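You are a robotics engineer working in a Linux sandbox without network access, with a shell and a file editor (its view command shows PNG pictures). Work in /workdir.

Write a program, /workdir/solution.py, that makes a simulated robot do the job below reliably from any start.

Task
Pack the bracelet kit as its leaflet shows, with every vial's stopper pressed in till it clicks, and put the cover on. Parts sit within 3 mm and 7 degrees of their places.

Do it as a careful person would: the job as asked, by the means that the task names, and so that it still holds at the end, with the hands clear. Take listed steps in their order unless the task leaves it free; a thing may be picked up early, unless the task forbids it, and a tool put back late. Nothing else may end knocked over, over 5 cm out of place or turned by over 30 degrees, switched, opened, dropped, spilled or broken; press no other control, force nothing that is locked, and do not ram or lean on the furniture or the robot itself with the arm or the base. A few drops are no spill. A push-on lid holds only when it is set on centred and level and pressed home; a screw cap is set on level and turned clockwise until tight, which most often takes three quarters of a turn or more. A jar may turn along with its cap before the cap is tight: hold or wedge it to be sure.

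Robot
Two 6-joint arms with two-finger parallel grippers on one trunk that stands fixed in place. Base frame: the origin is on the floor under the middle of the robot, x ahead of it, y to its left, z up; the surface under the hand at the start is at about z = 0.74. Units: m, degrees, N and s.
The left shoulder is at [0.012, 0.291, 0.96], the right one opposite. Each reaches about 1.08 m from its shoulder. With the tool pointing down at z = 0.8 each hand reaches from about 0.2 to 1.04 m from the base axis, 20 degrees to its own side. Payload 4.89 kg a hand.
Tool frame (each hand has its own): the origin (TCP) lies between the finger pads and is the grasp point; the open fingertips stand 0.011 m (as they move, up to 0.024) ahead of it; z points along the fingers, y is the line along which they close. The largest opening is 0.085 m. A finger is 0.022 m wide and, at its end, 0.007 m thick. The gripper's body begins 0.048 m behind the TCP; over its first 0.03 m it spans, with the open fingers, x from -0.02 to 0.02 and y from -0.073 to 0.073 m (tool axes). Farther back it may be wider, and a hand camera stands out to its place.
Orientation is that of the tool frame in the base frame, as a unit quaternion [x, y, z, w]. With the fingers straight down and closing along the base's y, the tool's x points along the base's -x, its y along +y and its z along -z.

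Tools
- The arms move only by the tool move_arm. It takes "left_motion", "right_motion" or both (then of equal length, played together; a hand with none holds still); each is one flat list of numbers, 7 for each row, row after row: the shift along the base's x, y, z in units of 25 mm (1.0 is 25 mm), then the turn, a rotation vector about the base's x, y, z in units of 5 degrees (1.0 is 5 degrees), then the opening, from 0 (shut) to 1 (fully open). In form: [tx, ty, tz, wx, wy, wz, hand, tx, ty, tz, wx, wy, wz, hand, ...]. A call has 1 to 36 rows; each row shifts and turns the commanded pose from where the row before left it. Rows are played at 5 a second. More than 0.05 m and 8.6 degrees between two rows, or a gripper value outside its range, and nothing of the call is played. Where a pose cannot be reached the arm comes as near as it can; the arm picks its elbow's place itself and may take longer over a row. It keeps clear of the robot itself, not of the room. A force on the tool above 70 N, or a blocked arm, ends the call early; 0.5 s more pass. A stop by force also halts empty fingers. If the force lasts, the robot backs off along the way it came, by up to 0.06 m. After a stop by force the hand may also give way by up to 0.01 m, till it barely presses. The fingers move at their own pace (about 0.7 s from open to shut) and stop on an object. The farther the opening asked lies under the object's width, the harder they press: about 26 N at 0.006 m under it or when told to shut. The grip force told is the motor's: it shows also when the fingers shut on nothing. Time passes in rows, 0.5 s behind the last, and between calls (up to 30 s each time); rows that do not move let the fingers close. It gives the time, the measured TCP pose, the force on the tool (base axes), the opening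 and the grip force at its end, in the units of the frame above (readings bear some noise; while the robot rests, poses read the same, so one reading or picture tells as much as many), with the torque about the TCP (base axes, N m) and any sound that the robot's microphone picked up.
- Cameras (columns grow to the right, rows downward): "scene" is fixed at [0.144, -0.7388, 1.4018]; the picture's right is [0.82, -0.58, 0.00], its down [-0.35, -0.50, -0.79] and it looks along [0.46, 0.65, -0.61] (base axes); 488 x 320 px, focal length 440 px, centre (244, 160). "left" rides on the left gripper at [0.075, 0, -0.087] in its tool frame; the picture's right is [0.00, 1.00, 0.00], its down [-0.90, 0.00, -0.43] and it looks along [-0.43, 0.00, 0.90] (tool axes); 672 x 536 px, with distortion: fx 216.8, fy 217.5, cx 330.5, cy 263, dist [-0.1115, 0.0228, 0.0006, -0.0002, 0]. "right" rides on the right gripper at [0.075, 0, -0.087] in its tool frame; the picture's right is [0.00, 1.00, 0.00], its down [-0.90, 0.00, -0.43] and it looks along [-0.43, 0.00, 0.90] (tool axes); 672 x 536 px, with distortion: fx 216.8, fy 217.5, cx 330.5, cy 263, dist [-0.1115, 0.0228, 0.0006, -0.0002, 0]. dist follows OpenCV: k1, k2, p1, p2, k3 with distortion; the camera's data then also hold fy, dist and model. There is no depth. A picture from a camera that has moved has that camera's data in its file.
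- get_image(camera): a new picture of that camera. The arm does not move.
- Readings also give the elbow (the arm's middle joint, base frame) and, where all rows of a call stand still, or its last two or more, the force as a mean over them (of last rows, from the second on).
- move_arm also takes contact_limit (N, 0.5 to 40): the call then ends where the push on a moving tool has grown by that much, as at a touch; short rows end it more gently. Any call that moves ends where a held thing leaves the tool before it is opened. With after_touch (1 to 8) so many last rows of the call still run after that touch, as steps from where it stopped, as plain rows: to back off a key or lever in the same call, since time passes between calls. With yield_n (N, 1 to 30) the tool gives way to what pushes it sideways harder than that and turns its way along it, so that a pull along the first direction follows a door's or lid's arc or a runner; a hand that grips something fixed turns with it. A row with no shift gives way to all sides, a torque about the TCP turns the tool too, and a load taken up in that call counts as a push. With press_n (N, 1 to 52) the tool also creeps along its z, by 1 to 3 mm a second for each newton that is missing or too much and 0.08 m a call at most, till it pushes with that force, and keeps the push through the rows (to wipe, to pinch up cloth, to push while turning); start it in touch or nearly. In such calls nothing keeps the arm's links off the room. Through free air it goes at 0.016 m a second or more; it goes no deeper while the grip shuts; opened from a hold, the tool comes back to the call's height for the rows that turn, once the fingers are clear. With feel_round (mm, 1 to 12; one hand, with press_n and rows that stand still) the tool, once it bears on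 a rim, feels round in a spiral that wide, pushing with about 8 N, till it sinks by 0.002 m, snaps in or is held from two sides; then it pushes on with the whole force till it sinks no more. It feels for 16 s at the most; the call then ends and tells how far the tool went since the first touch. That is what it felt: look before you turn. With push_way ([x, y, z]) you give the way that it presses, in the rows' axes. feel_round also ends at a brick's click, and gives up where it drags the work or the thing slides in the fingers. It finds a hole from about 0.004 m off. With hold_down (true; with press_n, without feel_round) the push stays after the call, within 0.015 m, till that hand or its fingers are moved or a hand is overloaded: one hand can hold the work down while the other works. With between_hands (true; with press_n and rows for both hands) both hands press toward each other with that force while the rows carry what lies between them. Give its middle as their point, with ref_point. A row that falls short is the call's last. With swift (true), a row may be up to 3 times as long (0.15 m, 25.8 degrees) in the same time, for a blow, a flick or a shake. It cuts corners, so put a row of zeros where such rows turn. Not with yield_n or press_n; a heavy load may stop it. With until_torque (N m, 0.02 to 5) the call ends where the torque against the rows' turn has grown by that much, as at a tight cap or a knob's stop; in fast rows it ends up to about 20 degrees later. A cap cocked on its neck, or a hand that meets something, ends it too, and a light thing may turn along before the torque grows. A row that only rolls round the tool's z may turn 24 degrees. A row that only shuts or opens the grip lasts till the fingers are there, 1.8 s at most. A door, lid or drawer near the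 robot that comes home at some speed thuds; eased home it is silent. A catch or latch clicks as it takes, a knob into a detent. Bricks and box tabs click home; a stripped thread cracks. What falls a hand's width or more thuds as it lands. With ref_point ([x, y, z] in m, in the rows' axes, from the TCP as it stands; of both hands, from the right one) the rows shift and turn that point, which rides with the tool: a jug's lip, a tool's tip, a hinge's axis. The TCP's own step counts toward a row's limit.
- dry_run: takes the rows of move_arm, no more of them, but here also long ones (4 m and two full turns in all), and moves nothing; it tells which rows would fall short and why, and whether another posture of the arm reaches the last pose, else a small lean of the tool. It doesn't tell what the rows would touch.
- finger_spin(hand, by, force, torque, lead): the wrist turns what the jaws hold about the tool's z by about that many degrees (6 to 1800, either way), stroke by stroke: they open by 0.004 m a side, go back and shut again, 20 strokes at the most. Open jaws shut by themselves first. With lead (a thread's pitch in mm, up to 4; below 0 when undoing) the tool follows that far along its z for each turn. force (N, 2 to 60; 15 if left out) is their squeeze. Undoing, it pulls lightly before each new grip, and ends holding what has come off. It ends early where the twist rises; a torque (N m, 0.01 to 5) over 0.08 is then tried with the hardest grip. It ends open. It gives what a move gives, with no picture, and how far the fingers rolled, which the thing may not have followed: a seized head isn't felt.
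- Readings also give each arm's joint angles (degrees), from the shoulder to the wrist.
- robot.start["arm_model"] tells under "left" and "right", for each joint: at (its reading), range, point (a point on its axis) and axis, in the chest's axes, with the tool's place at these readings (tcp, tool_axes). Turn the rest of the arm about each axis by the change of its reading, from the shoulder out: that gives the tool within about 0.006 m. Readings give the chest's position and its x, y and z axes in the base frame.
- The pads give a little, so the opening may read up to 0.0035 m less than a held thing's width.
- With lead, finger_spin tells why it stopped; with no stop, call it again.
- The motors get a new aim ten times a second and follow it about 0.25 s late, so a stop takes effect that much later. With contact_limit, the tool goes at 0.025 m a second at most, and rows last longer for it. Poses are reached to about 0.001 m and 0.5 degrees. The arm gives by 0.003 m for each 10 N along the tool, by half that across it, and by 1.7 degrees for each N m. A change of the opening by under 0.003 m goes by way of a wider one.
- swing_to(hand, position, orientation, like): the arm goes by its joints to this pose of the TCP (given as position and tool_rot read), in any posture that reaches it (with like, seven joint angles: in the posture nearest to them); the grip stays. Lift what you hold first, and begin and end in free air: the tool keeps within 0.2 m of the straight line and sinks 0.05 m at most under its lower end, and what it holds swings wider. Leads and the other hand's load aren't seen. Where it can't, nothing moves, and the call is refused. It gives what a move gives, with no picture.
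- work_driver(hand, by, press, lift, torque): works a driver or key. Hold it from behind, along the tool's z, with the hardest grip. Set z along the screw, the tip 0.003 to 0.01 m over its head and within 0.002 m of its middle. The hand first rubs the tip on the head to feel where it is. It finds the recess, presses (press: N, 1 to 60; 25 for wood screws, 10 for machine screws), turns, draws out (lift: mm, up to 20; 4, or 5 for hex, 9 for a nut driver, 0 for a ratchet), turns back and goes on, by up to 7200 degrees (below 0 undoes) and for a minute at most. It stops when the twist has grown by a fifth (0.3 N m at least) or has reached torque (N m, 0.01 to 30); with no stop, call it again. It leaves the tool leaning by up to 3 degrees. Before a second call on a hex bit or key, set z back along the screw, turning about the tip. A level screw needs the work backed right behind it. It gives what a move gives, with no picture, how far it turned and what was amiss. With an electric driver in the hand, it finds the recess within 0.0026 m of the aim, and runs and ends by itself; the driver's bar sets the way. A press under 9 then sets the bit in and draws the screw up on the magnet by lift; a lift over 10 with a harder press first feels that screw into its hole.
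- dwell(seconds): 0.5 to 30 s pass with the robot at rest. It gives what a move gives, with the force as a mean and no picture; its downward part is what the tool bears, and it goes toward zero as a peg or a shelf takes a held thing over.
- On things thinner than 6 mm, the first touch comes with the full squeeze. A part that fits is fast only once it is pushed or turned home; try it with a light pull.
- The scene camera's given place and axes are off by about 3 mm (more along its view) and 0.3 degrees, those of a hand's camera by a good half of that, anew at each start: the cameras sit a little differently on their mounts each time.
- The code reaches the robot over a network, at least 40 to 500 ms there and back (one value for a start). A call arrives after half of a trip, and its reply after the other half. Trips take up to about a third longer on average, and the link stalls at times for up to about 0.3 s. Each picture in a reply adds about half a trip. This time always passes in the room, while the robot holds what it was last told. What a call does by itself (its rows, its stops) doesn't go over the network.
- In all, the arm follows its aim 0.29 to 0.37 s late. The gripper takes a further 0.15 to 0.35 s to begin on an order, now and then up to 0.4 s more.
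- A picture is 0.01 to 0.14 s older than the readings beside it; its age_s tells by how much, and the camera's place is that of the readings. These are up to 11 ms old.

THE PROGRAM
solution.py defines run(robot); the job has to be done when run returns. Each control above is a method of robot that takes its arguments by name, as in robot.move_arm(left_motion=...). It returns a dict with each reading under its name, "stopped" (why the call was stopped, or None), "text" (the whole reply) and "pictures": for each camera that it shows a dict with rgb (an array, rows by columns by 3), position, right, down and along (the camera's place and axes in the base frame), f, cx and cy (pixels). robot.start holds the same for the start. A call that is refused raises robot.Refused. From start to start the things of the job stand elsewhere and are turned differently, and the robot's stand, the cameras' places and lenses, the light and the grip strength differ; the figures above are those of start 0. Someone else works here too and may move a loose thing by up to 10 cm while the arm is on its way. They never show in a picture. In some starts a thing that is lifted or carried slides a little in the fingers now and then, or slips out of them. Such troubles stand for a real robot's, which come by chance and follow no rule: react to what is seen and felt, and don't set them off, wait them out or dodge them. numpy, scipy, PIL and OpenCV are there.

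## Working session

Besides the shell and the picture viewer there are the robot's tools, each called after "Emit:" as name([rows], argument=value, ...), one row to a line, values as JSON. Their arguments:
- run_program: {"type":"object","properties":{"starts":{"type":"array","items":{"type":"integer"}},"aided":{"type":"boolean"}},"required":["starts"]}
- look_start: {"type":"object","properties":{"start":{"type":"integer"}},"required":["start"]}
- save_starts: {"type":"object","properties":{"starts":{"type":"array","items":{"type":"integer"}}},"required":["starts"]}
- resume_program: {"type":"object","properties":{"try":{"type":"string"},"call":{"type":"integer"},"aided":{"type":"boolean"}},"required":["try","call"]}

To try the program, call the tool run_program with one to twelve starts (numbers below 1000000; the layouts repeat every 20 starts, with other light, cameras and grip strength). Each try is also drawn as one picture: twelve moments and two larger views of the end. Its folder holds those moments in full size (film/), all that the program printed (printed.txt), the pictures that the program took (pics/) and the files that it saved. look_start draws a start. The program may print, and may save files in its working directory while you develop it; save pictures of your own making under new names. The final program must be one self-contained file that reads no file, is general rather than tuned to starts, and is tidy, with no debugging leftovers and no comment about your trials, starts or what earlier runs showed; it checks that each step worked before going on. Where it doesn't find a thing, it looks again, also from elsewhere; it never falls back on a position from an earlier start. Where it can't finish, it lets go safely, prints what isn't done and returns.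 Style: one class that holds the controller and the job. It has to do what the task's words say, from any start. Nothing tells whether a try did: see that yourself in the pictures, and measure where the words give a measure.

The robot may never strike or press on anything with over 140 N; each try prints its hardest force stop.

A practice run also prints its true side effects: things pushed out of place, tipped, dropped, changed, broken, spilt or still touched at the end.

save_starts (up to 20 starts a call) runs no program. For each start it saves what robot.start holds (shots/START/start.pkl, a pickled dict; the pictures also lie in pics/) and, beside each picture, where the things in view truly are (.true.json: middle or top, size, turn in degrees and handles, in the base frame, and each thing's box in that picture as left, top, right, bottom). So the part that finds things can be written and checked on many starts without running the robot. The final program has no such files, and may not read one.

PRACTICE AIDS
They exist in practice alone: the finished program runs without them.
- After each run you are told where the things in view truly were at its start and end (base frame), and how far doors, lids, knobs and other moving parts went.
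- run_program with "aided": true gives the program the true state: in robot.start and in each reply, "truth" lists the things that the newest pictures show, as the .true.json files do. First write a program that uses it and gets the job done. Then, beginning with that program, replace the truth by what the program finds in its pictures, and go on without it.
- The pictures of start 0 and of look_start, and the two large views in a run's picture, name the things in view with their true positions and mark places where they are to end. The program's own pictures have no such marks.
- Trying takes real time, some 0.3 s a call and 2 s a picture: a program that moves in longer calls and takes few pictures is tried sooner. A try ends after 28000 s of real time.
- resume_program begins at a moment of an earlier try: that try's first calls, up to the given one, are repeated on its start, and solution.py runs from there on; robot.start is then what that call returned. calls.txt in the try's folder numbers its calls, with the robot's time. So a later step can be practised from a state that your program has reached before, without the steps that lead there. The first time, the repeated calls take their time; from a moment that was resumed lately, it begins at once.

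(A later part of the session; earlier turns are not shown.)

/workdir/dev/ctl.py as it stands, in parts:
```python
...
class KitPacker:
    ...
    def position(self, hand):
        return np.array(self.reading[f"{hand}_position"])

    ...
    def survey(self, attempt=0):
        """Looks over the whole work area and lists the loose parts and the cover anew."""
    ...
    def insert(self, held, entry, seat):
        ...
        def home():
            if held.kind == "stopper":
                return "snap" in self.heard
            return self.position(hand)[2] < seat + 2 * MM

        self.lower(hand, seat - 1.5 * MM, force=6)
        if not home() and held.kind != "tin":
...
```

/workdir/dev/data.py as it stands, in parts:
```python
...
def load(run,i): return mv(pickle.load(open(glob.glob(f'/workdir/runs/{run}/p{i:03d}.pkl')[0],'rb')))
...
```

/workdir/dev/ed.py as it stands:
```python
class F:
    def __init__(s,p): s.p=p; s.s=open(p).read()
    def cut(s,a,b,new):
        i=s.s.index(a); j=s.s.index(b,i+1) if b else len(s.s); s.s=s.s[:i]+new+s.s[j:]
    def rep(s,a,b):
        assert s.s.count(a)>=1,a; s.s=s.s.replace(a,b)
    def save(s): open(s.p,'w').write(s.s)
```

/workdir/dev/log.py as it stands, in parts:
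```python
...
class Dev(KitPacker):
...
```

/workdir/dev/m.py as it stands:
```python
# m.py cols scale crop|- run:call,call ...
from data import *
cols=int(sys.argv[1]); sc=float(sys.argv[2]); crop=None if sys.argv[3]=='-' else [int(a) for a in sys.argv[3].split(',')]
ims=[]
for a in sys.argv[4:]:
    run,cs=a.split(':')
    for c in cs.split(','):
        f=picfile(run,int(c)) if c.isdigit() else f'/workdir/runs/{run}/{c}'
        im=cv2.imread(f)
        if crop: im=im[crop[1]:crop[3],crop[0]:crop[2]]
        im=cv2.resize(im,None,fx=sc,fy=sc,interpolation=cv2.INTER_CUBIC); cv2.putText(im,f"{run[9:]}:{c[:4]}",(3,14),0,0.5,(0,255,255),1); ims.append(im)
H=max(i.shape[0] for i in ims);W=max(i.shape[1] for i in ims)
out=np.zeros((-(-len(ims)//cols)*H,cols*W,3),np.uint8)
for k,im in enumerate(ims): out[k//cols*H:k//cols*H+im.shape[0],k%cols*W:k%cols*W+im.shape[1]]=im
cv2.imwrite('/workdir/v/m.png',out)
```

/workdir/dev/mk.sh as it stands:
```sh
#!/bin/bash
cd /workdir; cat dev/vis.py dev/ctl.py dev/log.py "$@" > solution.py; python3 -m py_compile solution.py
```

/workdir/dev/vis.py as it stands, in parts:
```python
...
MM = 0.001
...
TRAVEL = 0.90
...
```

```bash
cd /workdir && for s in 8 11; do echo == $s; tail -12 runs/013_start$s/log.txt | cut -c1-260; done; echo == 10; sed -n '/> pack (white/,$p' runs/013_start10/log.txt | cut -c1-330 | head -60; python3 dev/m.py 2 1 - 013_start8:44 013_start11:56 012_start4:46 013_start10:265
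```

```text
== 8
       fit_top (vial,[ 464.2 -188.5],0.7860,(4,2.5000,1.2000)) -> ([ 464.  -187.9],0.9792)
    #39 t104 right [ 464.2 -187.7  839.7] err [ 0.2  0.2 -0.1] rot [-0.23  0.11  0.11] yaw -0 F [-0.2, -0.1, 0.5] M [0.02, -0.03, 0.03] w 0.0345  
    #40 t108 right [ 464.6 -187.8  793.4] err [ 0.6  0.1 -0.4] rot [-0.23  0.11  0.11] yaw 0 F [-0.3, 0.3, 0.2] M [0.03, -0.01, -0.01] w 0.0345 {'contact_limit': 5} 
    pic #41 right pick
       fit_top (vial,[ 464.  -187.9],0.7860) -> ([ 464.2 -187.7],0.9583)
    #42 t110 right [ 464.5 -187.8  793.5] err [ 0.5  0.1 -0.3] rot [-0.11  0.11  0.11] yaw 0 F [-0.6, -0.6, 0.7] M [0.03, 0.03, -0.01] w 0.0219  
  < pick {hand=right kind=vial below=0.0534 ahead=-0.0005}
  > place ({hand=right kind=vial below=0.0534 ahead=-0.0005},red) #42
    #43 t113 right [550.4 -82.1 900.7] err [-1.  -1.7  0.7] rot [ 0.11 -0.11  0.  ] yaw -0 F [0.5, -0.6, -0.1] M [0.01, -0.03, 0.01] w 0.0001  ['heard: thud', 'stopped in row 13 (right hand): the held thing left the tool; the commanded pose is now the measured
    pic #44 right place
  < place False
    #45 t119 right [ 449.5 -519.7 1049.7] err [-0.5  0.3 -0.3] rot [-0.23  0.11 -0.  ] yaw -0 F [-0.9, -0.4, 0.0] M [0.02, -0.01, 0.02] w 0.0001  
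== 11
    #52 t137 left [415.4  58.1 794.2] err [-0.1  0.4  0.5] rot [ 0.    0.   -0.11] yaw -0 F [-0.8, 0.3, -0.2] M [-0.01, -0.03, 0.0] w 0.0336 {'contact_limit': 5} 
    pic #53 left pick
       fit_top (vial,[415.5  57.6],0.7860) -> ([415.7  58.1],0.9792)
    #54 t140 left [415.5  58.  794.3] err [0.  0.3 0.6] rot [ 0.    0.   -0.11] yaw -0 F [-0.8, 0.4, -0.2] M [-0.02, 0.01, -0.02] w 0.0221  
  < pick {hand=left kind=vial below=0.0542 ahead=0.0002}
  > place ({hand=left kind=vial below=0.0542 ahead=0.0002},orange) #54
    #55 t143 left [513.7 -22.4 902.1] err [-64.7  50.9   2.1] rot [ 0.16  0.05 21.17] yaw -55 F [-1.7, 1.4, 0.7] M [-0.09, -0.13, -0.01] w 0.0  ['heard: thud', 'stopped in row 16 (left hand): the held thing left the tool; the commanded pose is now the measured
      TILTED orange bead vial [0.487, 0.021, 0.771] 90 -101.0
    pic #56 left place
  < place False
    #57 t150 left [ 449.8  521.5 1048.8] err [-0.2  1.5 -1.2] rot [0.11 0.11 0.8 ] yaw -0 F [-1.2, 0.3, 0.4] M [0.01, 0.03, 0.0] w 0.0  
    #58 t152 left [ 449.7  519.7 1049.7] err [-0.3 -0.3 -0.3] rot [ 0.11  0.11 -0.11] yaw -0 F [0.1, 0.7, 0.4] M [0.01, 0.01, 0.04] w 0.0  
== 10
  > pack (white,white) #256
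  > pick (left,{kind=white colour=None xy=[684.3 295.8] score=0.8787}) #256
    #257 t609 right [ 450.  -518.7 1049.8] err [-0.   1.3 -0.2] rot [0.11 0.   0.11] yaw -0 F [-0.3, 0.0, 0.9] M [-0.02, 0.03, 0.01] w 0.0274  
    #258 t614 left [709.5 296.  899.4] err [ 0.2  0.2 -0.6] rot [-0.11  0.11  0.34] yaw -0 F [0.3, -0.4, -0.4] M [0.01, 0.03, -0.01] w 0.0445  
    pic #259 left pick
       fit_cover ([ 669.3  124.8 1466.1],0.8040) -> ([ 668.2  111.8 1489.5],[ 150.   25.  850. 1000.])
       fit_top (white,[684.3 295.8],0.7700,(4,2.5000,1.2000)) -> ([684.6 296.5],0.7708)
    #260 t617 left [684.3 296.9 823.9] err [-0.2  0.4  0.6] rot [-0.11  0.    0.34] yaw -0 F [-0.3, 0.2, -0.3] M [0.01, 0.0, -0.01] w 0.0445  
    #261 t620 left [684.  296.  782.5] err [-0.5 -0.5  0.2] rot [-0.11 -0.    0.33] yaw 0 F [0.0, -0.8, -0.6] M [-0.03, 0.02, 0.02] w 0.0445 {'contact_limit': 5} 
    pic #262 left pick
       fit_top (white,[684.6 296.5],0.7700) -> ([684.3 296.9],0.9583)
    #263 t622 left [684.6 296.8 782.4] err [0.1 0.3 0.1] rot [-0.23 -0.    0.21] yaw 0 F [-0.3, -0.1, -0.6] M [-0.02, 0.0, -0.01] w 0.0318  
  < pick {hand=left kind=white below=0.0425 ahead=0.0004}
  > place ({hand=left kind=white below=0.0425 ahead=0.0004},white) #263
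    #264 t627 left [568.8 116.6 900.2] err [-0.1  0.1  0.2] rot [-0.    0.26 -0.33] yaw 55 F [-0.2, -0.2, 0.3] M [0.01, 0.02, -0.01] w 0.0314  
      TRUE white elastic reel [-0.5 -0.  32.2] tilt 0
    pic #265 left place
  > refit_tray (view) #265
       fit_tray ([  535.1    91.4 -1533.1],0.7400,(3,2)) -> ([  534.2    91.5 -1530.8],158)
       fit_tray ([  534.2    91.5 -1530.8],0.7400,(1.5000,1)) -> ([  534.2    91.5 -1531. ],175)
  < refit_tray True
    #266 t630 left [515.7  18.7 815.2] err [-0.1  0.3  0.7] rot [-0.    0.26  0.18] yaw 55 F [-1.0, 0.9, -0.1] M [-0.02, 0.02, 0.02] w 0.0314  
  > insert ({hand=left kind=white below=0.0425 ahead=0.0004},0.8025,0.7875) #266
    #267 t632 left [516.5  18.5 792.1] err [0.7 0.1 6.1] rot [0.   0.25 0.17] yaw 55 F [0.3, 0.1, 0.7] M [-0.01, 0.0, -0.02] w 0.0314 {'contact_limit': 6} ["stopped in row 8 (left hand): the force on the tool changed by as much as was asked; the commanded pose now lies on the row's line, as far along as the tool got"]
    #268 t650 left [516.6  15.2 792. ] err [ 0.8 -3.2 -0.1] rot [ 0.11 -0.21 -0.75] yaw 55 F [3.6, 2.2, 7.6] M [0.07, -0.12, 0.04] w 0.0314 {'press_n': 10, 'feel_round': 3} ['the left tool went since the first touch: [0.0003, -0.0032, 0.0]']
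  < insert False
    #269 t653 left [568.1 116.1 896.3] err [-0.9 -0.4 -3.7] rot [-0.    0.26  0.69] yaw 55 F [0.1, 0.7, -0.2] M [0.03, 0.0, 0.03] w 0.0314  
    #270 t654 left [568.6 116.4 900.8] err [-0.3 -0.1  0.8] rot [-0.    0.26  0.18] yaw 55 F [-0.4, -0.5, -0.3] M [0.02, 0.02, -0.02] w 0.0314  
      TRUE white elastic reel [-0.8 -0.1 31.8] tilt 0
    pic #271 left place
  > refit_tray (view) #271
       fit_tray ([  534.2    91.5 -1531. ],0.7400,(3,2)) -> ([  535.5    88.8 -1548.5],145)
       fit_tray ([  535.5    88.8 -1548.5],0.7400,(1.5000,1)) -> ([  535.5    88.7 -1548.5],170)
  < refit_tray True
    #272 t658 left [515.3  16.  814.7] err [-0.6  0.   0.2] rot [-0.36 -0.06  0.18] yaw 55 F [-0.2, -0.3, -0.7] M [-0.01, 0.01, 0.0] w 0.0314  
  > insert ({hand=left kind=white below=0.0425 ahead=0.0004},0.8025,0.7875) #272
    #273 t660 left [516.   15.7 792. ] err [ 0.3 -0.3  6. ] rot [-0.19 -0.05  0.12] yaw 55 F [0.6, 0.1, -0.2] M [0.01, 0.01, 0.01] w 0.0314 {'contact_limit': 6} ["stopped in row 8 (left hand): the force on the tool changed by as much as was asked; the commanded pose now lies on the row's line, as far along as the tool got"]
    #274 t677 left [519.2  16.3 792.1] err [3.5 0.3 0.1] rot [ 0.17  0.   -0.9 ] yaw 55 F [-0.3, 3.5, 7.5] M [0.15, 0.01, -0.03] w 0.0314 {'press_n': 10, 'feel_round': 3} ['the left tool went since the first touch: [0.003, 0.0007, 0.0]']
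  < insert False
    #275 t680 left [568.9 115.6 896.3] err [-0.1 -0.9 -3.7] rot [-0.1  -0.05  0.79] yaw 55 F [0.2, 0.0, -0.9] M [0.02, -0.01, 0.0] w 0.0314  
    #276 t682 left [569.1 116.7 900. ] err [0.1 0.3 0. ] rot [-0.1  -0.05  0.28] yaw 55 F [-0.3, 0.1, 0.1] M [-0.04, -0.01, -0.02] w 0.0314  
      TRUE white elastic reel [-0.2  0.3 32. ] tilt 0
    pic #277 left place
  > refit_tray (view) #277
       fit_tray ([  535.5    88.7 -1548.5],0.7400,(3,2)) -> ([  539.5    89.2 -1555.4],104)
       fit_tray ([  539.5    89.2 -1555.4],0.7400,(1.5000,1)) -> ([  539.4    89.2 -1554.2],176)
  < refit_tray True
    #278 t685 left [518.9  17.1 814.4] err [-0.5  0.6 -0.1] rot [-0.1  -0.05  0.28] yaw 55 F [0.7, 0.3, 0.3] M [0.02, 0.02, -0.01] w 0.0314  
  > insert ({hand=left kind=white below=0.0425 ahead=0.0004},0.8025,0.7875) #278
    #279 t687 left [519.7  16.1 792.1] err [ 0.5 -0.6  6.1] rot [-0.09 -0.06  0.19] yaw 55 F [0.6, -0.6, 0.7] M [0.0, 0.03, 0.0] w 0.0314 {'contact_limit': 6} ["stopped in row 8 (left hand): the force on the tool changed by as much as was asked; the commanded pose now lies on the row's line, as far along as the tool got"]
    #280 t705 left [519.3  13.3 791.9] err [ 0.1 -3.4 -0.2] rot [-0.08 -0.32 -0.84] yaw 55 F [3.7, 1.0, 6.7] M [0.12, -0.09, 0.02] w 0.0314 {'press_n': 10, 'feel_round': 3} ['the left tool went since the first touch: [-0.0003, -0.003, 0.0]']
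  < insert False
    #281 t712 left [ 448.9  519.6 1046.9] err [-1.1 -0.4 -3.1] rot [0.23 0.34 1.03] yaw -0 F [0.6, -0.2, 0.3] M [0.01, 0.01, 0.01] w 0.0314  
    #282 t713 left [ 449.5  520.1 1049.7] err [-0.5  0.1 -0.3] rot [ 0.23 -0.46 -0.34] yaw -0 F [-0.5, -0.1, -0.7] M [0.0, 0.01, -0.01] w 0.0314  
```

View /workdir/v/m.png

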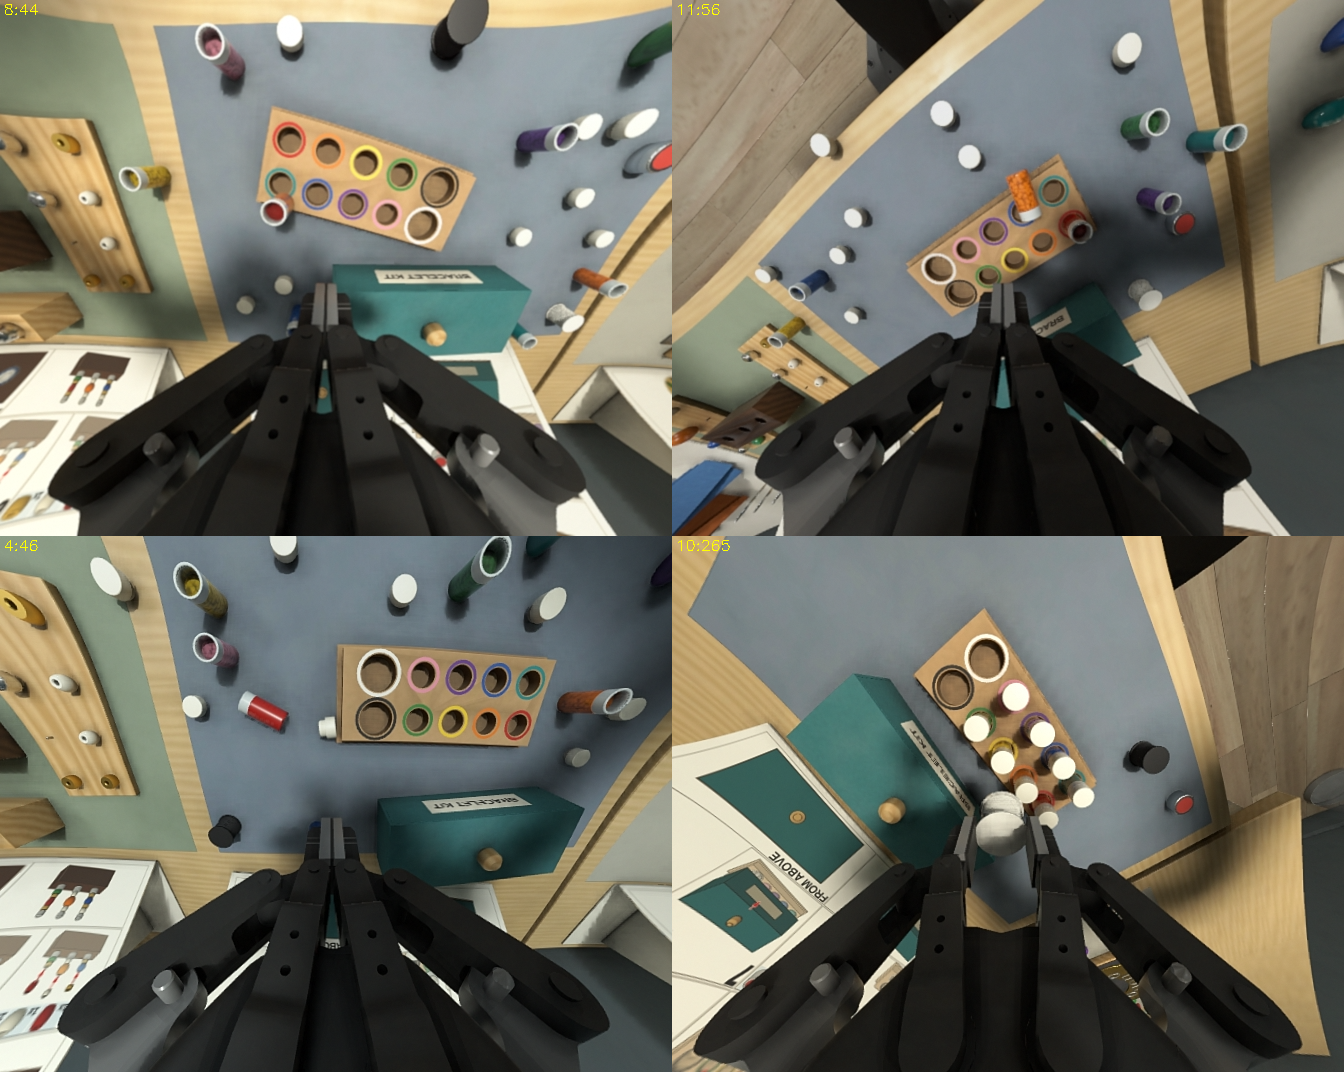

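```bash
cd /workdir
python3 - <<'E'
import pickle,numpy as np
np.set_printoptions(precision=3,suppress=True,linewidth=170)
d=pickle.load(open('shots/0/start.pkl','rb'))
m=d['arm_model']
for h in ('left','right'):
    print(h)
    for k,v in m[h].items(): print(' ',k,np.array(v).tolist() if k!='x' else '')
print([k for k in m if k not in('left','right')])
E
python3 dev/m.py 1 2 - 013_start9:pics/000_scene.png
```

```text
left
  at [20.55, 12.51, 0.0, 88.76, 101.27, 89.99, 20.57]
  range [[-170.0, 170.0], [-95.0, 112.0], [0.0, 0.0], [2.0, 164.0], [-66.0, 273.0], [-170.0, 170.0], [-175.0, 175.0]]
  point [[0.06, 0.42, 0.0], [0.0116, 0.2908, 0.0], [0.0116, 0.2908, 0.0], [0.1438, 0.3811, 0.4149], [0.5037, 0.2462, 0.3383], [0.4592, 0.1273, 0.3383], [0.5528, 0.0922, 0.2383]]
  axis [[0.0, 0.0, -1.0], [0.351, 0.9364, 0.0], [0.0, 0.0, 0.0], [0.351, 0.9364, 0.0], [-0.351, -0.9364, 0.0], [0.9364, -0.351, -0.0001], [0.0002, 0.0002, 1.0]]
  slides [False, False, False, False, False, False, False]
  tcp [0.5528, 0.0921, 0.0962]
  tool_axes [[-1.0, -0.0004, 0.0002], [-0.0004, 1.0, -0.0002], [-0.0002, -0.0002, -1.0]]
right
  at [-20.32, 10.93, 0.0, 98.35, 109.3, 89.98, -20.31]
  range [[-170.0, 170.0], [-95.0, 112.0], [0.0, 0.0], [2.0, 164.0], [-66.0, 273.0], [-170.0, 170.0], [-175.0, 175.0]]
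  point [[0.06, -0.42, 0.0], [0.1079, -0.2906, 0.0], [0.1079, -0.2906, 0.0], [0.138, -0.4414, 0.4173], [0.485, -0.5699, 0.2879], [0.5291, -0.4509, 0.2879], [0.6229, -0.4856, 0.1879]]
  axis [[0.0, 0.0, 1.0], [0.3473, 0.9377, 0.0], [0.0, 0.0, 0.0], [0.3473, 0.9377, 0.0], [-0.3473, -0.9377, 0.0], [-0.9378, 0.3473, -0.0004], [0.0005, 0.0003, -1.0]]
  slides [False, False, False, False, False, False, False]
  tcp [0.623, -0.4855, 0.0458]
  tool_axes [[-1.0, 0.0003, -0.0005], [0.0003, 1.0, 0.0003], [0.0005, 0.0003, -1.0]]
[]
```

View /workdir/runs/013_start9/film.png

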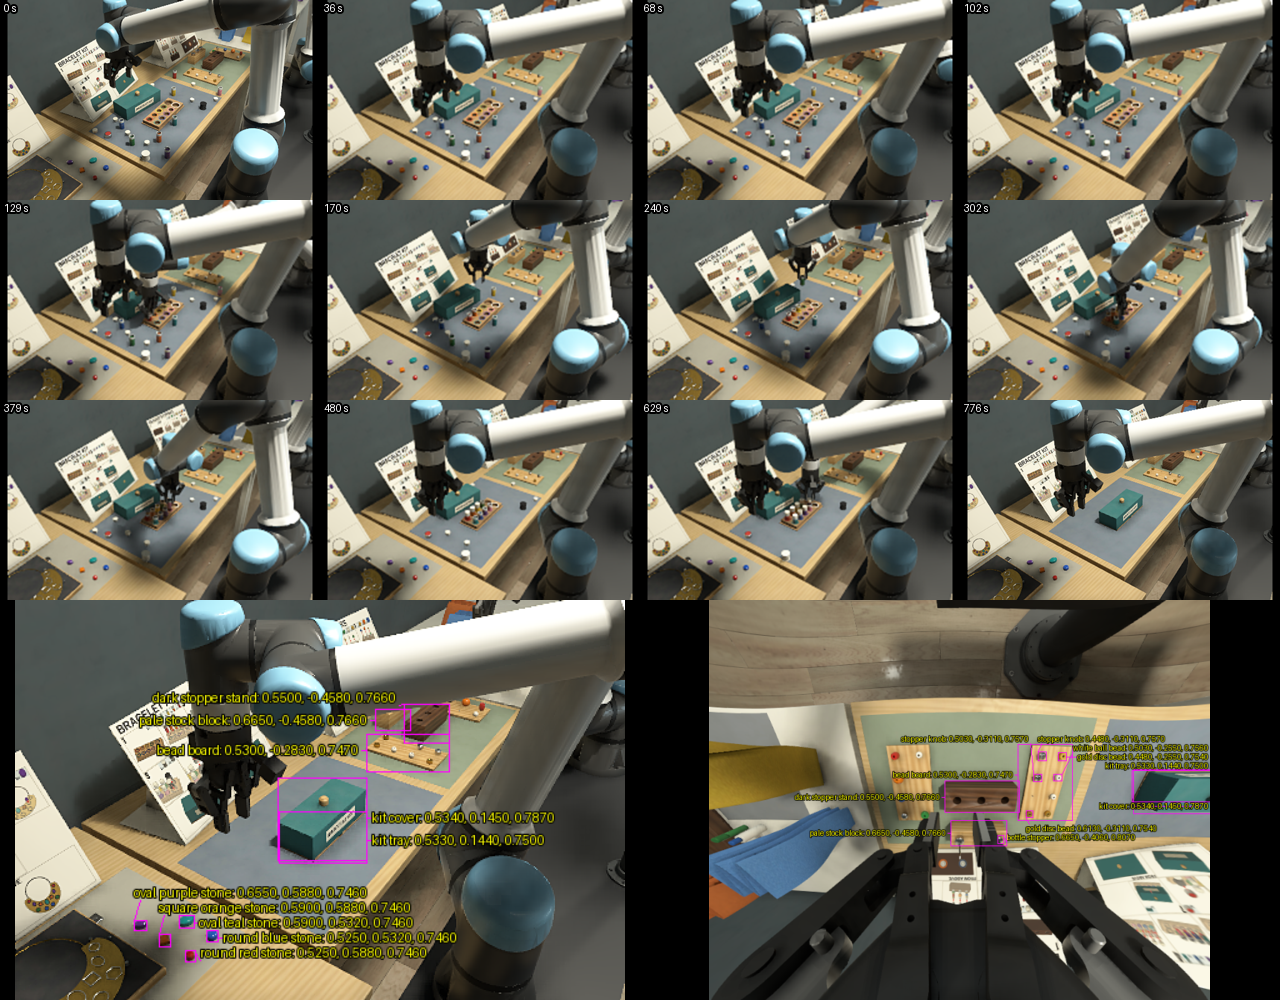

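```bash
cd /workdir
python3 - <<'E'
import sys; sys.path.insert(0,'dev')
from ed import F
f=F('dev/ctl.py'); f.rep("return self.position(hand)[2] < seat + 2 * MM\n\n        self.lower","return self.position(hand)[2] < seat + 10 * MM\n\n        self.lower"); f.save()
E
cat > dev/skip.py <<'E'
_pk = Dev.pack
def _pack(s, kind, name):
    if kind in ('stopper', 'tin') and not s.packed[name]: return
    try: _pk(s, kind, name)
    except RuntimeError as e: print('SKIP', e); s.survey()
Dev.pack = _pack
E
dev/mk.sh dev/skip.py
```

```text
(no output)
```

Emit:
run_program(starts=[12,13,14,15,16,17,18,19,2,3], aided=true)

```text
start 12: the program ran to its end; ended at 747 s after 310 calls; force stops 0; side effects: none; picture: runs/014_start12/film.png
truly, at the start (base frame, m): kit tray middle [0.584, -0.051, 0.75], turned -96.0 degrees; red bead vial middle [0.476, -0.054, 0.763], turned -34.0 degrees; orange bead vial middle [0.551, 0.179, 0.763], turned 60.0 degrees; yellow bead vial middle [0.649, -0.288, 0.763], turned 114.0 degrees; green bead vial middle [0.484, -0.195, 0.763], turned -113.0 degrees; teal bead vial middle [0.417, 0.136, 0.763], turned -175.0 degrees; blue bead vial middle [0.431, -0.207, 0.763], turned 109.0 degrees; purple bead vial middle [0.612, 0.148, 0.763], turned 165.0 degrees; pink bead vial middle [0.497, 0.134, 0.763], turned 173.0 degrees; black elastic reel middle [0.427, -0.088, 0.755], turned -80.0 degrees; white elastic reel middle [0.744, 0.105, 0.755], turned -44.0 degrees; clasp tin middle [0.465, 0.017, 0.748], turned -141.0 degrees; kit cover middle [0.741, -0.094, 0.783], turned -93.0 degrees; vial stopper middle [0.486, 0.22, 0.748], turned 171.0 degrees; vial stopper middle [0.549, 0.127, 0.748], turned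 -56.0 degrees; vial stopper middle [0.396, 0.055, 0.748], turned -31.0 degrees
truly, at the end (base frame, m): kit tray middle [0.588, -0.045, 0.75], turned -98.0 degrees; red bead vial middle [0.621, 0.037, 0.768], turned -36.0 degrees; orange bead vial middle [0.616, -0.001, 0.768], turned 108.0 degrees; yellow bead vial middle [0.61, -0.038, 0.768], turned 158.0 degrees; green bead vial middle [0.605, -0.076, 0.768], turned -69.0 degrees; teal bead vial middle [0.58, 0.043, 0.768], turned -176.0 degrees; blue bead vial middle [0.574, 0.004, 0.768], turned 148.0 degrees; purple bead vial middle [0.568, -0.032, 0.768], turned -154.0 degrees; black elastic reel middle [0.598, -0.118, 0.76], turned -129.0 degrees; white elastic reel middle [0.556, -0.114, 0.76], turned 1.0 degrees; clasp tin middle [0.598, -0.118, 0.783], turned -101.0 degrees; kit cover middle [0.588, -0.046, 0.787], turned -98.0 degrees; vial stopper middle [0.58, 0.043, 0.793], turned -150.0 degrees; vial stopper middle [0.621, 0.037, 0.793], turned -55.0 degrees; vial stopper middle [0.563, -0.07, 0.793], turned 9.0 degrees; vial stopper middle [0.616, -0.001, 0.793], turned -55.0 degrees
survey #35 19
The kit is packed and covered.
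feels 2 calls 310 pics 98 t 746.5 cpu 17

start 13: the program ran to its end; ended at 625 s after 306 calls; force stops 0; side effects: none; picture: runs/014_start13/film.png
truly, at the start (base frame, m): kit tray middle [0.577, 0.142, 0.75], turned -91.0 degrees; red bead vial middle [0.678, -0.142, 0.763], turned 113.0 degrees; orange bead vial middle [0.544, 0.396, 0.763], turned -31.0 degrees; yellow bead vial middle [0.614, -0.063, 0.763], turned -64.0 degrees; green bead vial middle [0.414, 0.21, 0.763], turned 80.0 degrees; teal bead vial middle [0.526, 0.33, 0.763], turned 38.0 degrees; blue bead vial middle [0.46, 0.089, 0.763], turned 42.0 degrees; purple bead vial middle [0.747, 0.401, 0.763], turned 105.0 degrees; pink bead vial middle [0.429, -0.079, 0.763], turned -56.0 degrees; black elastic reel middle [0.552, -0.052, 0.755], turned -153.0 degrees; white elastic reel middle [0.421, 0.022, 0.755], turned 111.0 degrees; clasp tin middle [0.722, 0.352, 0.748], turned -165.0 degrees; kit cover middle [0.723, 0.124, 0.783], turned -83.0 degrees; vial stopper middle [0.653, 0.35, 0.748], turned -145.0 degrees; vial stopper middle [0.478, 0.188, 0.748], turned -135.0 degrees; vial stopper middle [0.446, 0.376, 0.748], turned 31.0 degrees
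truly, at the end (base frame, m): kit tray middle [0.578, 0.142, 0.75], turned -91.0 degrees; red bead vial middle [0.601, 0.227, 0.768], turned 113.0 degrees; orange bead vial middle [0.6, 0.189, 0.768], turned 24.0 degrees; yellow bead vial middle [0.599, 0.151, 0.768], turned -9.0 degrees; green bead vial middle [0.598, 0.112, 0.768], turned 135.0 degrees; teal bead vial middle [0.559, 0.228, 0.768], turned 34.0 degrees; blue bead vial middle [0.558, 0.19, 0.768], turned -7.0 degrees; purple bead vial middle [0.558, 0.152, 0.768], turned 54.0 degrees; pink bead vial middle [0.556, 0.113, 0.768], turned -106.0 degrees; black elastic reel middle [0.596, 0.07, 0.76], turned 165.0 degrees; white elastic reel middle [0.554, 0.07, 0.76], turned 154.0 degrees; clasp tin middle [0.597, 0.069, 0.783], turned -120.0 degrees; kit cover middle [0.676, 0.149, 0.783], turned -91.0 degrees; vial stopper middle [0.6, 0.189, 0.793], turned 161.0 degrees; vial stopper middle [0.559, 0.228, 0.793], turned -135.0 degrees; vial stopper middle [0.558, 0.19, 0.793], turned -18.0 degrees
survey #35 19
STOP #296 stopped in row 1 (left hand): the held thing left the tool; the commanded pose is now the measured one
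FAIL #305 place_cover ({hand=left below=0.0917})
Not done: the cover is not home.
feels 0 calls 306 pics 99 t 625.3 cpu 18

start 14: the program ran to its end; ended at 766 s after 335 calls; force stops 0; side effects: none; picture: runs/014_start14/film.png
truly, at the start (base frame, m): kit tray middle [0.628, -0.162, 0.75], turned -97.0 degrees; red bead vial middle [0.526, -0.259, 0.763], turned -29.0 degrees; orange bead vial middle [0.553, 0.145, 0.763], turned 89.0 degrees; yellow bead vial middle [0.539, -0.159, 0.763], turned -7.0 degrees; green bead vial middle [0.494, 0.111, 0.763], turned -50.0 degrees; teal bead vial middle [0.77, 0.073, 0.763], turned 172.0 degrees; blue bead vial middle [0.841, -0.281, 0.763], turned 78.0 degrees; purple bead vial middle [0.59, -0.007, 0.763], turned 128.0 degrees; pink bead vial middle [0.787, -0.244, 0.763], turned -13.0 degrees; black elastic reel middle [0.793, -0.314, 0.755], turned 176.0 degrees; white elastic reel middle [0.463, 0.002, 0.755], turned -18.0 degrees; clasp tin middle [0.525, -0.063, 0.748], turned 89.0 degrees; kit cover middle [0.769, -0.083, 0.783], turned -82.0 degrees; vial stopper middle [0.567, 0.077, 0.748], turned 121.0 degrees; vial stopper middle [0.7, 0.101, 0.748], turned -143.0 degrees; vial stopper middle [0.647, 0.141, 0.748], turned 120.0 degrees
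truly, at the end (base frame, m): kit tray middle [0.633, -0.156, 0.75], turned -97.0 degrees; red bead vial middle [0.666, -0.074, 0.768], turned -29.0 degrees; orange bead vial middle [0.661, -0.112, 0.768], turned 134.0 degrees; yellow bead vial middle [0.656, -0.149, 0.768], turned 37.0 degrees; green bead vial middle [0.651, -0.188, 0.768], turned -6.0 degrees; teal bead vial middle [0.623, -0.069, 0.768], turned 172.0 degrees; blue bead vial middle [0.618, -0.106, 0.768], turned 24.0 degrees; purple bead vial middle [0.614, -0.144, 0.768], turned 72.0 degrees; pink bead vial middle [0.609, -0.182, 0.768], turned 11.0 degrees; black elastic reel middle [0.645, -0.231, 0.76], turned 124.0 degrees; white elastic reel middle [0.603, -0.225, 0.76], turned 26.0 degrees; clasp tin middle [0.645, -0.23, 0.783], turned 116.0 degrees; kit cover middle [0.633, -0.157, 0.787], turned -97.0 degrees; vial stopper middle [0.666, -0.074, 0.793], turned 166.0 degrees; vial stopper middle [0.618, -0.106, 0.793], turned 161.0 degrees; vial stopper middle [0.623, -0.069, 0.793], turned 120.0 degrees
survey #35 19
FAIL #273 pick (right,{kind=black colour=None xy=[ 792.5 -313.8] score=0.6453})
survey #290 2
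The kit is packed and covered.
feels 4 calls 335 pics 107 t 765.5 cpu 24

start 15: the program ran to its end; ended at 978 s after 366 calls; force stops 0; side effects: none; picture: runs/014_start15/film.png
truly, at the start (base frame, m): kit tray middle [0.637, 0.09, 0.75], turned -92.0 degrees; red bead vial middle [0.709, -0.151, 0.763], turned -2.0 degrees; orange bead vial middle [0.518, 0.248, 0.763], turned -93.0 degrees; yellow bead vial middle [0.751, -0.072, 0.763], turned -104.0 degrees; green bead vial middle [0.467, 0.173, 0.763], turned -113.0 degrees; teal bead vial middle [0.491, 0.349, 0.763], turned -157.0 degrees; blue bead vial middle [0.506, -0.022, 0.763], turned -147.0 degrees; purple bead vial middle [0.776, 0.243, 0.763], turned 164.0 degrees; pink bead vial middle [0.527, 0.06, 0.763], turned 88.0 degrees; black elastic reel middle [0.752, -0.202, 0.755], turned -15.0 degrees; white elastic reel middle [0.525, 0.139, 0.755], turned -151.0 degrees; clasp tin middle [0.663, 0.289, 0.748], turned -33.0 degrees; kit cover middle [0.776, 0.084, 0.783], turned -89.0 degrees; vial stopper middle [0.708, 0.375, 0.748], turned 161.0 degrees; vial stopper middle [0.712, 0.279, 0.748], turned -170.0 degrees; vial stopper middle [0.565, 0.324, 0.748], turned 114.0 degrees
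truly, at the end (base frame, m): kit tray middle [0.644, 0.085, 0.75], turned -94.0 degrees; clasp tin middle [0.713, 0.101, 0.748], turned 161.0 degrees; kit cover middle [0.644, 0.085, 0.787], turned -94.0 degrees; vial stopper middle [0.679, 0.21, 0.748], turned -97.0 degrees; stopper knob middle [0.547, -0.361, 0.757], turned 90.0 degrees; dark stopper stand middle [0.65, -0.508, 0.766], turned -90.0 degrees; round red stone middle [0.625, 0.538, 0.746], turned -90.0 degrees; round blue stone middle [0.625, 0.482, 0.746], turned -90.0 degrees; stopper knob middle [0.602, -0.361, 0.757], turned 90.0 degrees; gold disc bead middle [0.547, -0.305, 0.754], turned -90.0 degrees; square orange stone middle [0.69, 0.538, 0.746], turned -125.0 degrees; oval teal stone middle [0.69, 0.482, 0.746], turned -20.0 degrees; white ball bead middle [0.602, -0.305, 0.756], turned -90.0 degrees; bead board middle [0.63, -0.333, 0.747], turned -90.0 degrees; bottle stopper middle [0.765, -0.508, 0.807], turned -90.0 degrees; bottle stopper middle [0.765, -0.456, 0.807], turned -90.0 degrees
survey #35 19
STOP #169 stopped in row 11 (left hand): the held thing left the tool; the commanded pose is now the measured one
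FAIL #170 place ({hand=left kind=stopper below=0.0326 ahead=0.0001},orange)
SKIP the stopper for the orange hole is not in its place
survey #187 10
FAIL #208 pick (left,{kind=stopper colour=None xy=[ 557.3 -120.8] score=0.7264})
survey #225 9
FAIL #329 refit_tray (view)
FAIL #331 refit_tray (view)
FAIL #333 refit_tray (view)
SKIP the tin would not go in
FAIL #350 refit_tray (view)
survey #350 2
The kit is packed and covered.
feels 3 calls 366 pics 125 t 978.3 cpu 40

start 16: the program ran to its end; ended at 835 s after 313 calls; force stops 0; side effects: none; picture: runs/014_start16/film.png
truly, at the start (base frame, m): kit tray middle [0.675, 0.09, 0.75], turned -90.0 degrees; red bead vial middle [0.739, -0.155, 0.763], turned -156.0 degrees; orange bead vial middle [0.537, 0.005, 0.763], turned -82.0 degrees; yellow bead vial middle [0.532, -0.084, 0.763], turned 98.0 degrees; green bead vial middle [0.818, 0.325, 0.763], turned 65.0 degrees; teal bead vial middle [0.754, 0.279, 0.763], turned 63.0 degrees; blue bead vial middle [0.538, -0.143, 0.763], turned -161.0 degrees; purple bead vial middle [0.665, 0.258, 0.763], turned -137.0 degrees; pink bead vial middle [0.725, -0.07, 0.763], turned -46.0 degrees; black elastic reel middle [0.794, -0.116, 0.755], turned -129.0 degrees; white elastic reel middle [0.678, 0.338, 0.755], turned -11.0 degrees; clasp tin middle [0.837, 0.254, 0.748], turned -150.0 degrees; kit cover middle [0.816, 0.106, 0.783], turned -90.0 degrees; vial stopper middle [0.535, 0.135, 0.748], turned 69.0 degrees; vial stopper middle [0.581, 0.156, 0.748], turned 67.0 degrees; vial stopper middle [0.587, 0.23, 0.748], turned -122.0 degrees
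truly, at the end (base frame, m): kit tray middle [0.683, 0.086, 0.75], turned -91.0 degrees; kit cover middle [0.684, 0.086, 0.787], turned -91.0 degrees; stopper knob middle [0.597, -0.361, 0.757], turned 90.0 degrees; round red stone middle [0.675, 0.538, 0.746], turned -90.0 degrees; dark stopper stand middle [0.7, -0.508, 0.766], turned -90.0 degrees; round blue stone middle [0.675, 0.482, 0.746], turned -90.0 degrees; stopper knob middle [0.652, -0.361, 0.757], turned 90.0 degrees; gold disc bead middle [0.597, -0.305, 0.754], turned -90.0 degrees; white ball bead middle [0.652, -0.305, 0.756], turned -90.0 degrees; square orange stone middle [0.74, 0.538, 0.746], turned -125.0 degrees; oval teal stone middle [0.74, 0.482, 0.746], turned -20.0 degrees; bead board middle [0.68, -0.333, 0.747], turned -90.0 degrees; white ball bead middle [0.707, -0.305, 0.756], turned -90.0 degrees; bottle stopper middle [0.815, -0.508, 0.807], turned -90.0 degrees
survey #35 19
The kit is packed and covered.
feels 3 calls 313 pics 98 t 834.4 cpu 18

start 17: the program ran to its end; ended at 727 s after 329 calls; force stops 0; side effects: none; picture: runs/014_start17/film.png
truly, at the start (base frame, m): kit tray middle [0.541, 0.098, 0.75], turned -113.0 degrees; red bead vial middle [0.421, -0.044, 0.763], turned -179.0 degrees; orange bead vial middle [0.666, 0.354, 0.763], turned 112.0 degrees; yellow bead vial middle [0.544, -0.093, 0.763], turned -102.0 degrees; green bead vial middle [0.508, 0.284, 0.763], turned -95.0 degrees; teal bead vial middle [0.549, 0.344, 0.763], turned 107.0 degrees; blue bead vial middle [0.755, -0.099, 0.763], turned 22.0 degrees; purple bead vial middle [0.413, 0.354, 0.763], turned 31.0 degrees; pink bead vial middle [0.453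, -0.175, 0.763], turned 20.0 degrees; black elastic reel middle [0.66, -0.116, 0.755], turned -107.0 degrees; white elastic reel middle [0.674, 0.303, 0.755], turned -6.0 degrees; clasp tin middle [0.743, 0.316, 0.748], turned -3.0 degrees; kit cover middle [0.716, 0.085, 0.783], turned -92.0 degrees; vial stopper middle [0.411, 0.198, 0.748], turned -167.0 degrees; vial stopper middle [0.728, 0.232, 0.748], turned 177.0 degrees; vial stopper middle [0.559, 0.289, 0.748], turned 21.0 degrees
truly, at the end (base frame, m): kit tray middle [0.544, 0.1, 0.75], turned -114.0 degrees; kit cover middle [0.544, 0.099, 0.787], turned -114.0 degrees; dark stopper stand middle [0.6, -0.508, 0.766], turned -90.0 degrees; round blue stone middle [0.575, 0.482, 0.746], turned -90.0 degrees; stopper knob middle [0.497, -0.361, 0.757], turned 90.0 degrees; stopper knob middle [0.552, -0.361, 0.757], turned 90.0 degrees; square orange stone middle [0.64, 0.538, 0.746], turned -125.0 degrees; oval teal stone middle [0.64, 0.482, 0.746], turned -20.0 degrees; gold disc bead middle [0.497, -0.305, 0.754], turned -90.0 degrees; bottle stopper middle [0.715, -0.508, 0.807], turned -90.0 degrees; bottle stopper middle [0.715, -0.456, 0.807], turned -90.0 degrees; white ball bead middle [0.552, -0.305, 0.756], turned -90.0 degrees; bead board middle [0.58, -0.333, 0.747], turned -90.0 degrees; pale stock block middle [0.715, -0.508, 0.766], turned -90.0 degrees; oval purple stone middle [0.705, 0.538, 0.746], turned -50.0 degrees; white ball bead middle [0.607, -0.305, 0.756], turned -90.0 degrees
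survey #35 19
FAIL #296 sits (view,black)
FAIL #296 place ({hand=left kind=tin below=0.0315 ahead=0.0005},black)
SKIP the tin for the black hole is not in its place
survey #313 0
The kit is packed and covered.
feels 2 calls 329 pics 106 t 726.9 cpu 23

start 18: the program ran to its end; ended at 866 s after 351 calls; force stops 0; side effects: none; picture: runs/014_start18/film.png
truly, at the start (base frame, m): kit tray middle [0.525, -0.01, 0.75], turned -90.0 degrees; red bead vial middle [0.419, -0.155, 0.763], turned 86.0 degrees; orange bead vial middle [0.347, 0.204, 0.763], turned 140.0 degrees; yellow bead vial middle [0.561, -0.222, 0.763], turned -140.0 degrees; green bead vial middle [0.559, 0.132, 0.763], turned 152.0 degrees; teal bead vial middle [0.389, 0.269, 0.763], turned -121.0 degrees; blue bead vial middle [0.66, -0.128, 0.763], turned -59.0 degrees; purple bead vial middle [0.528, 0.247, 0.763], turned -142.0 degrees; pink bead vial middle [0.627, -0.19, 0.763], turned -98.0 degrees; black elastic reel middle [0.38, -0.001, 0.755], turned -72.0 degrees; white elastic reel middle [0.637, 0.172, 0.755], turned -35.0 degrees; clasp tin middle [0.71, 0.235, 0.748], turned -87.0 degrees; kit cover middle [0.656, 0.023, 0.783], turned -91.0 degrees; vial stopper middle [0.479, 0.199, 0.748], turned -101.0 degrees; vial stopper middle [0.44, 0.13, 0.748], turned 102.0 degrees; vial stopper middle [0.435, 0.044, 0.748], turned 165.0 degrees
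truly, at the end (base frame, m): kit tray middle [0.525, -0.011, 0.75], turned -91.0 degrees; kit cover middle [0.526, -0.011, 0.787], turned -91.0 degrees; stopper knob middle [0.447, -0.461, 0.757], turned 90.0 degrees; stopper knob middle [0.502, -0.461, 0.757], turned 90.0 degrees; dark stopper stand middle [0.55, -0.608, 0.766], turned -90.0 degrees; gold disc bead middle [0.447, -0.405, 0.754], turned -90.0 degrees; white ball bead middle [0.502, -0.405, 0.756], turned -90.0 degrees; round red stone middle [0.525, 0.438, 0.746], turned -90.0 degrees; bead board middle [0.53, -0.433, 0.747], turned -90.0 degrees; white ball bead middle [0.557, -0.405, 0.756], turned -90.0 degrees; bottle stopper middle [0.665, -0.556, 0.807], turned -90.0 degrees; round blue stone middle [0.525, 0.382, 0.746], turned -90.0 degrees; gold disc bead middle [0.612, -0.461, 0.754], turned -90.0 degrees; square orange stone middle [0.59, 0.438, 0.746], turned -125.0 degrees; brass collar middle [0.658, 0.61, 0.763], turned -90.0 degrees; gold disc bead middle [0.612, -0.405, 0.754], turned -90.0 degrees
survey #35 19
FAIL #159 pick (left,{kind=stopper colour=None xy=[517.4 135.1] score=0.7578})
survey #176 11
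The kit is packed and covered.
feels 3 calls 351 pics 111 t 866.0 cpu 26

start 19: the program ran to its end; ended at 696 s after 310 calls; force stops 0; side effects: none; picture: runs/014_start19/film.png
truly, at the start (base frame, m): kit tray middle [0.59, 0.088, 0.75], turned -85.0 degrees; red bead vial middle [0.448, 0.112, 0.763], turned -39.0 degrees; orange bead vial middle [0.741, 0.308, 0.763], turned -90.0 degrees; yellow bead vial middle [0.481, -0.206, 0.763], turned -164.0 degrees; green bead vial middle [0.582, 0.272, 0.763], turned -2.0 degrees; teal bead vial middle [0.515, 0.239, 0.763], turned -88.0 degrees; blue bead vial middle [0.423, -0.182, 0.763], turned 147.0 degrees; purple bead vial middle [0.42, 0.189, 0.763], turned 60.0 degrees; pink bead vial middle [0.591, -0.253, 0.763], turned 30.0 degrees; black elastic reel middle [0.568, -0.095, 0.755], turned -146.0 degrees; white elastic reel middle [0.688, 0.277, 0.755], turned -141.0 degrees; clasp tin middle [0.729, 0.184, 0.748], turned 21.0 degrees; kit cover middle [0.722, 0.039, 0.783], turned -90.0 degrees; vial stopper middle [0.552, 0.314, 0.748], turned 17.0 degrees; vial stopper middle [0.458, 0.248, 0.748], turned -126.0 degrees; vial stopper middle [0.427, 0.304, 0.748], turned -52.0 degrees
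truly, at the end (base frame, m): kit tray middle [0.597, 0.093, 0.75], turned -85.0 degrees; kit cover middle [0.598, 0.093, 0.787], turned -85.0 degrees; stopper knob middle [0.498, -0.411, 0.757], turned 90.0 degrees; dark stopper stand middle [0.6, -0.558, 0.766], turned -90.0 degrees; stopper knob middle [0.553, -0.411, 0.757], turned 90.0 degrees; round red stone middle [0.575, 0.488, 0.746], turned -90.0 degrees; round blue stone middle [0.575, 0.432, 0.746], turned -90.0 degrees; gold disc bead middle [0.498, -0.355, 0.754], turned -90.0 degrees; white ball bead middle [0.553, -0.355, 0.756], turned -90.0 degrees; bead board middle [0.58, -0.383, 0.747], turned -90.0 degrees; square orange stone middle [0.64, 0.488, 0.746], turned -125.0 degrees; oval teal stone middle [0.64, 0.432, 0.746], turned -20.0 degrees; bottle stopper middle [0.715, -0.506, 0.807], turned -90.0 degrees; white ball bead middle [0.608, -0.355, 0.756], turned -90.0 degrees; bottle stopper middle [0.715, -0.558, 0.807], turned -90.0 degrees; gold disc bead middle [0.663, -0.411, 0.754], turned -90.0 degrees
survey #35 19
The kit is packed and covered.
feels 2 calls 310 pics 98 t 696.0 cpu 17

start 2: the program ran to its end; ended at 700 s after 303 calls; force stops 0; side effects: none; picture: runs/014_start2/film.png
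truly, at the start (base frame, m): kit tray middle [0.63, 0.044, 0.75], turned -92.0 degrees; red bead vial middle [0.542, -0.18, 0.763], turned -167.0 degrees; orange bead vial middle [0.616, 0.215, 0.763], turned -6.0 degrees; yellow bead vial middle [0.485, -0.124, 0.763], turned -162.0 degrees; green bead vial middle [0.73, 0.296, 0.763], turned -153.0 degrees; teal bead vial middle [0.57, 0.301, 0.763], turned -130.0 degrees; blue bead vial middle [0.466, 0.019, 0.763], turned -101.0 degrees; purple bead vial middle [0.535, 0.167, 0.763], turned 163.0 degrees; pink bead vial middle [0.652, -0.2, 0.763], turned 118.0 degrees; black elastic reel middle [0.546, -0.243, 0.755], turned -11.0 degrees; white elastic reel middle [0.521, 0.076, 0.755], turned -164.0 degrees; clasp tin middle [0.685, 0.212, 0.748], turned -103.0 degrees; kit cover middle [0.755, 0.033, 0.783], turned -88.0 degrees; vial stopper middle [0.453, -0.047, 0.748], turned -136.0 degrees; vial stopper middle [0.529, -0.069, 0.748], turned -179.0 degrees; vial stopper middle [0.467, 0.23, 0.748], turned 178.0 degrees
truly, at the end (base frame, m): kit tray middle [0.63, 0.045, 0.75], turned -93.0 degrees; kit cover middle [0.63, 0.045, 0.787], turned -93.0 degrees; stopper knob middle [0.547, -0.411, 0.757], turned 90.0 degrees; stopper knob middle [0.602, -0.411, 0.757], turned 90.0 degrees; dark stopper stand middle [0.65, -0.558, 0.766], turned -90.0 degrees; gold disc bead middle [0.547, -0.355, 0.754], turned -90.0 degrees; round red stone middle [0.625, 0.488, 0.746], turned -90.0 degrees; round blue stone middle [0.625, 0.432, 0.746], turned -90.0 degrees; white ball bead middle [0.602, -0.355, 0.756], turned -90.0 degrees; bead board middle [0.63, -0.383, 0.747], turned -90.0 degrees; square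 orange stone middle [0.69, 0.488, 0.746], turned -125.0 degrees; white ball bead middle [0.657, -0.355, 0.756], turned -90.0 degrees; oval teal stone middle [0.69, 0.432, 0.746], turned -20.0 degrees; bottle stopper middle [0.765, -0.506, 0.807], turned -90.0 degrees; bottle stopper middle [0.765, -0.558, 0.807], turned -90.0 degrees; gold disc bead middle [0.712, -0.411, 0.754], turned -90.0 degrees
survey #35 19
The kit is packed and covered.
feels 0 calls 303 pics 98 t 700.1 cpu 18

start 3: the program ran to its end; ended at 747 s after 320 calls; force stops 0; side effects: none; picture: runs/014_start3/film.png
truly, at the start (base frame, m): kit tray middle [0.539, -0.009, 0.75], turned -90.0 degrees; red bead vial middle [0.413, -0.122, 0.763], turned 36.0 degrees; orange bead vial middle [0.47, 0.159, 0.763], turned 56.0 degrees; yellow bead vial middle [0.397, -0.017, 0.763], turned -63.0 degrees; green bead vial middle [0.365, 0.261, 0.763], turned 140.0 degrees; teal bead vial middle [0.583, 0.179, 0.763], turned 41.0 degrees; blue bead vial middle [0.535, -0.226, 0.763], turned 131.0 degrees; purple bead vial middle [0.41, 0.218, 0.763], turned -91.0 degrees; pink bead vial middle [0.752, -0.222, 0.763], turned -25.0 degrees; black elastic reel middle [0.575, -0.308, 0.755], turned 108.0 degrees; white elastic reel middle [0.652, 0.232, 0.755], turned -114.0 degrees; clasp tin middle [0.394, 0.089, 0.748], turned 6.0 degrees; kit cover middle [0.676, -0.012, 0.783], turned -90.0 degrees; vial stopper middle [0.364, -0.067, 0.748], turned 131.0 degrees; vial stopper middle [0.346, -0.014, 0.748], turned 117.0 degrees; vial stopper middle [0.683, 0.13, 0.748], turned -149.0 degrees
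truly, at the end (base frame, m): kit tray middle [0.54, -0.015, 0.75], turned -90.0 degrees; red bead vial middle [0.561, 0.069, 0.768], turned 36.0 degrees; orange bead vial middle [0.561, 0.031, 0.768], turned 1.0 degrees; yellow bead vial middle [0.561, -0.007, 0.768], turned -118.0 degrees; green bead vial middle [0.561, -0.045, 0.768], turned 85.0 degrees; teal bead vial middle [0.518, 0.069, 0.768], turned 41.0 degrees; blue bead vial middle [0.519, 0.031, 0.768], turned 180.0 degrees; purple bead vial middle [0.519, -0.006, 0.768], turned -41.0 degrees; white elastic reel middle [0.52, -0.088, 0.76], turned -59.0 degrees; clasp tin middle [0.561, -0.089, 0.783], turned -38.0 degrees; kit cover middle [0.539, -0.016, 0.787], turned -90.0 degrees; vial stopper middle [0.518, 0.069, 0.793], turned 131.0 degrees; vial stopper middle [0.561, 0.069, 0.793], turned -168.0 degrees; vial stopper middle [0.561, -0.007, 0.793], turned -149.0 degrees; vial stopper middle [0.519, -0.006, 0.793], turned -167.0 degrees; vial stopper middle [0.519, 0.031, 0.793], turned 177.0 degrees
survey #35 19
The kit is packed and covered.
feels 2 calls 320 pics 99 t 746.5 cpu 18
```

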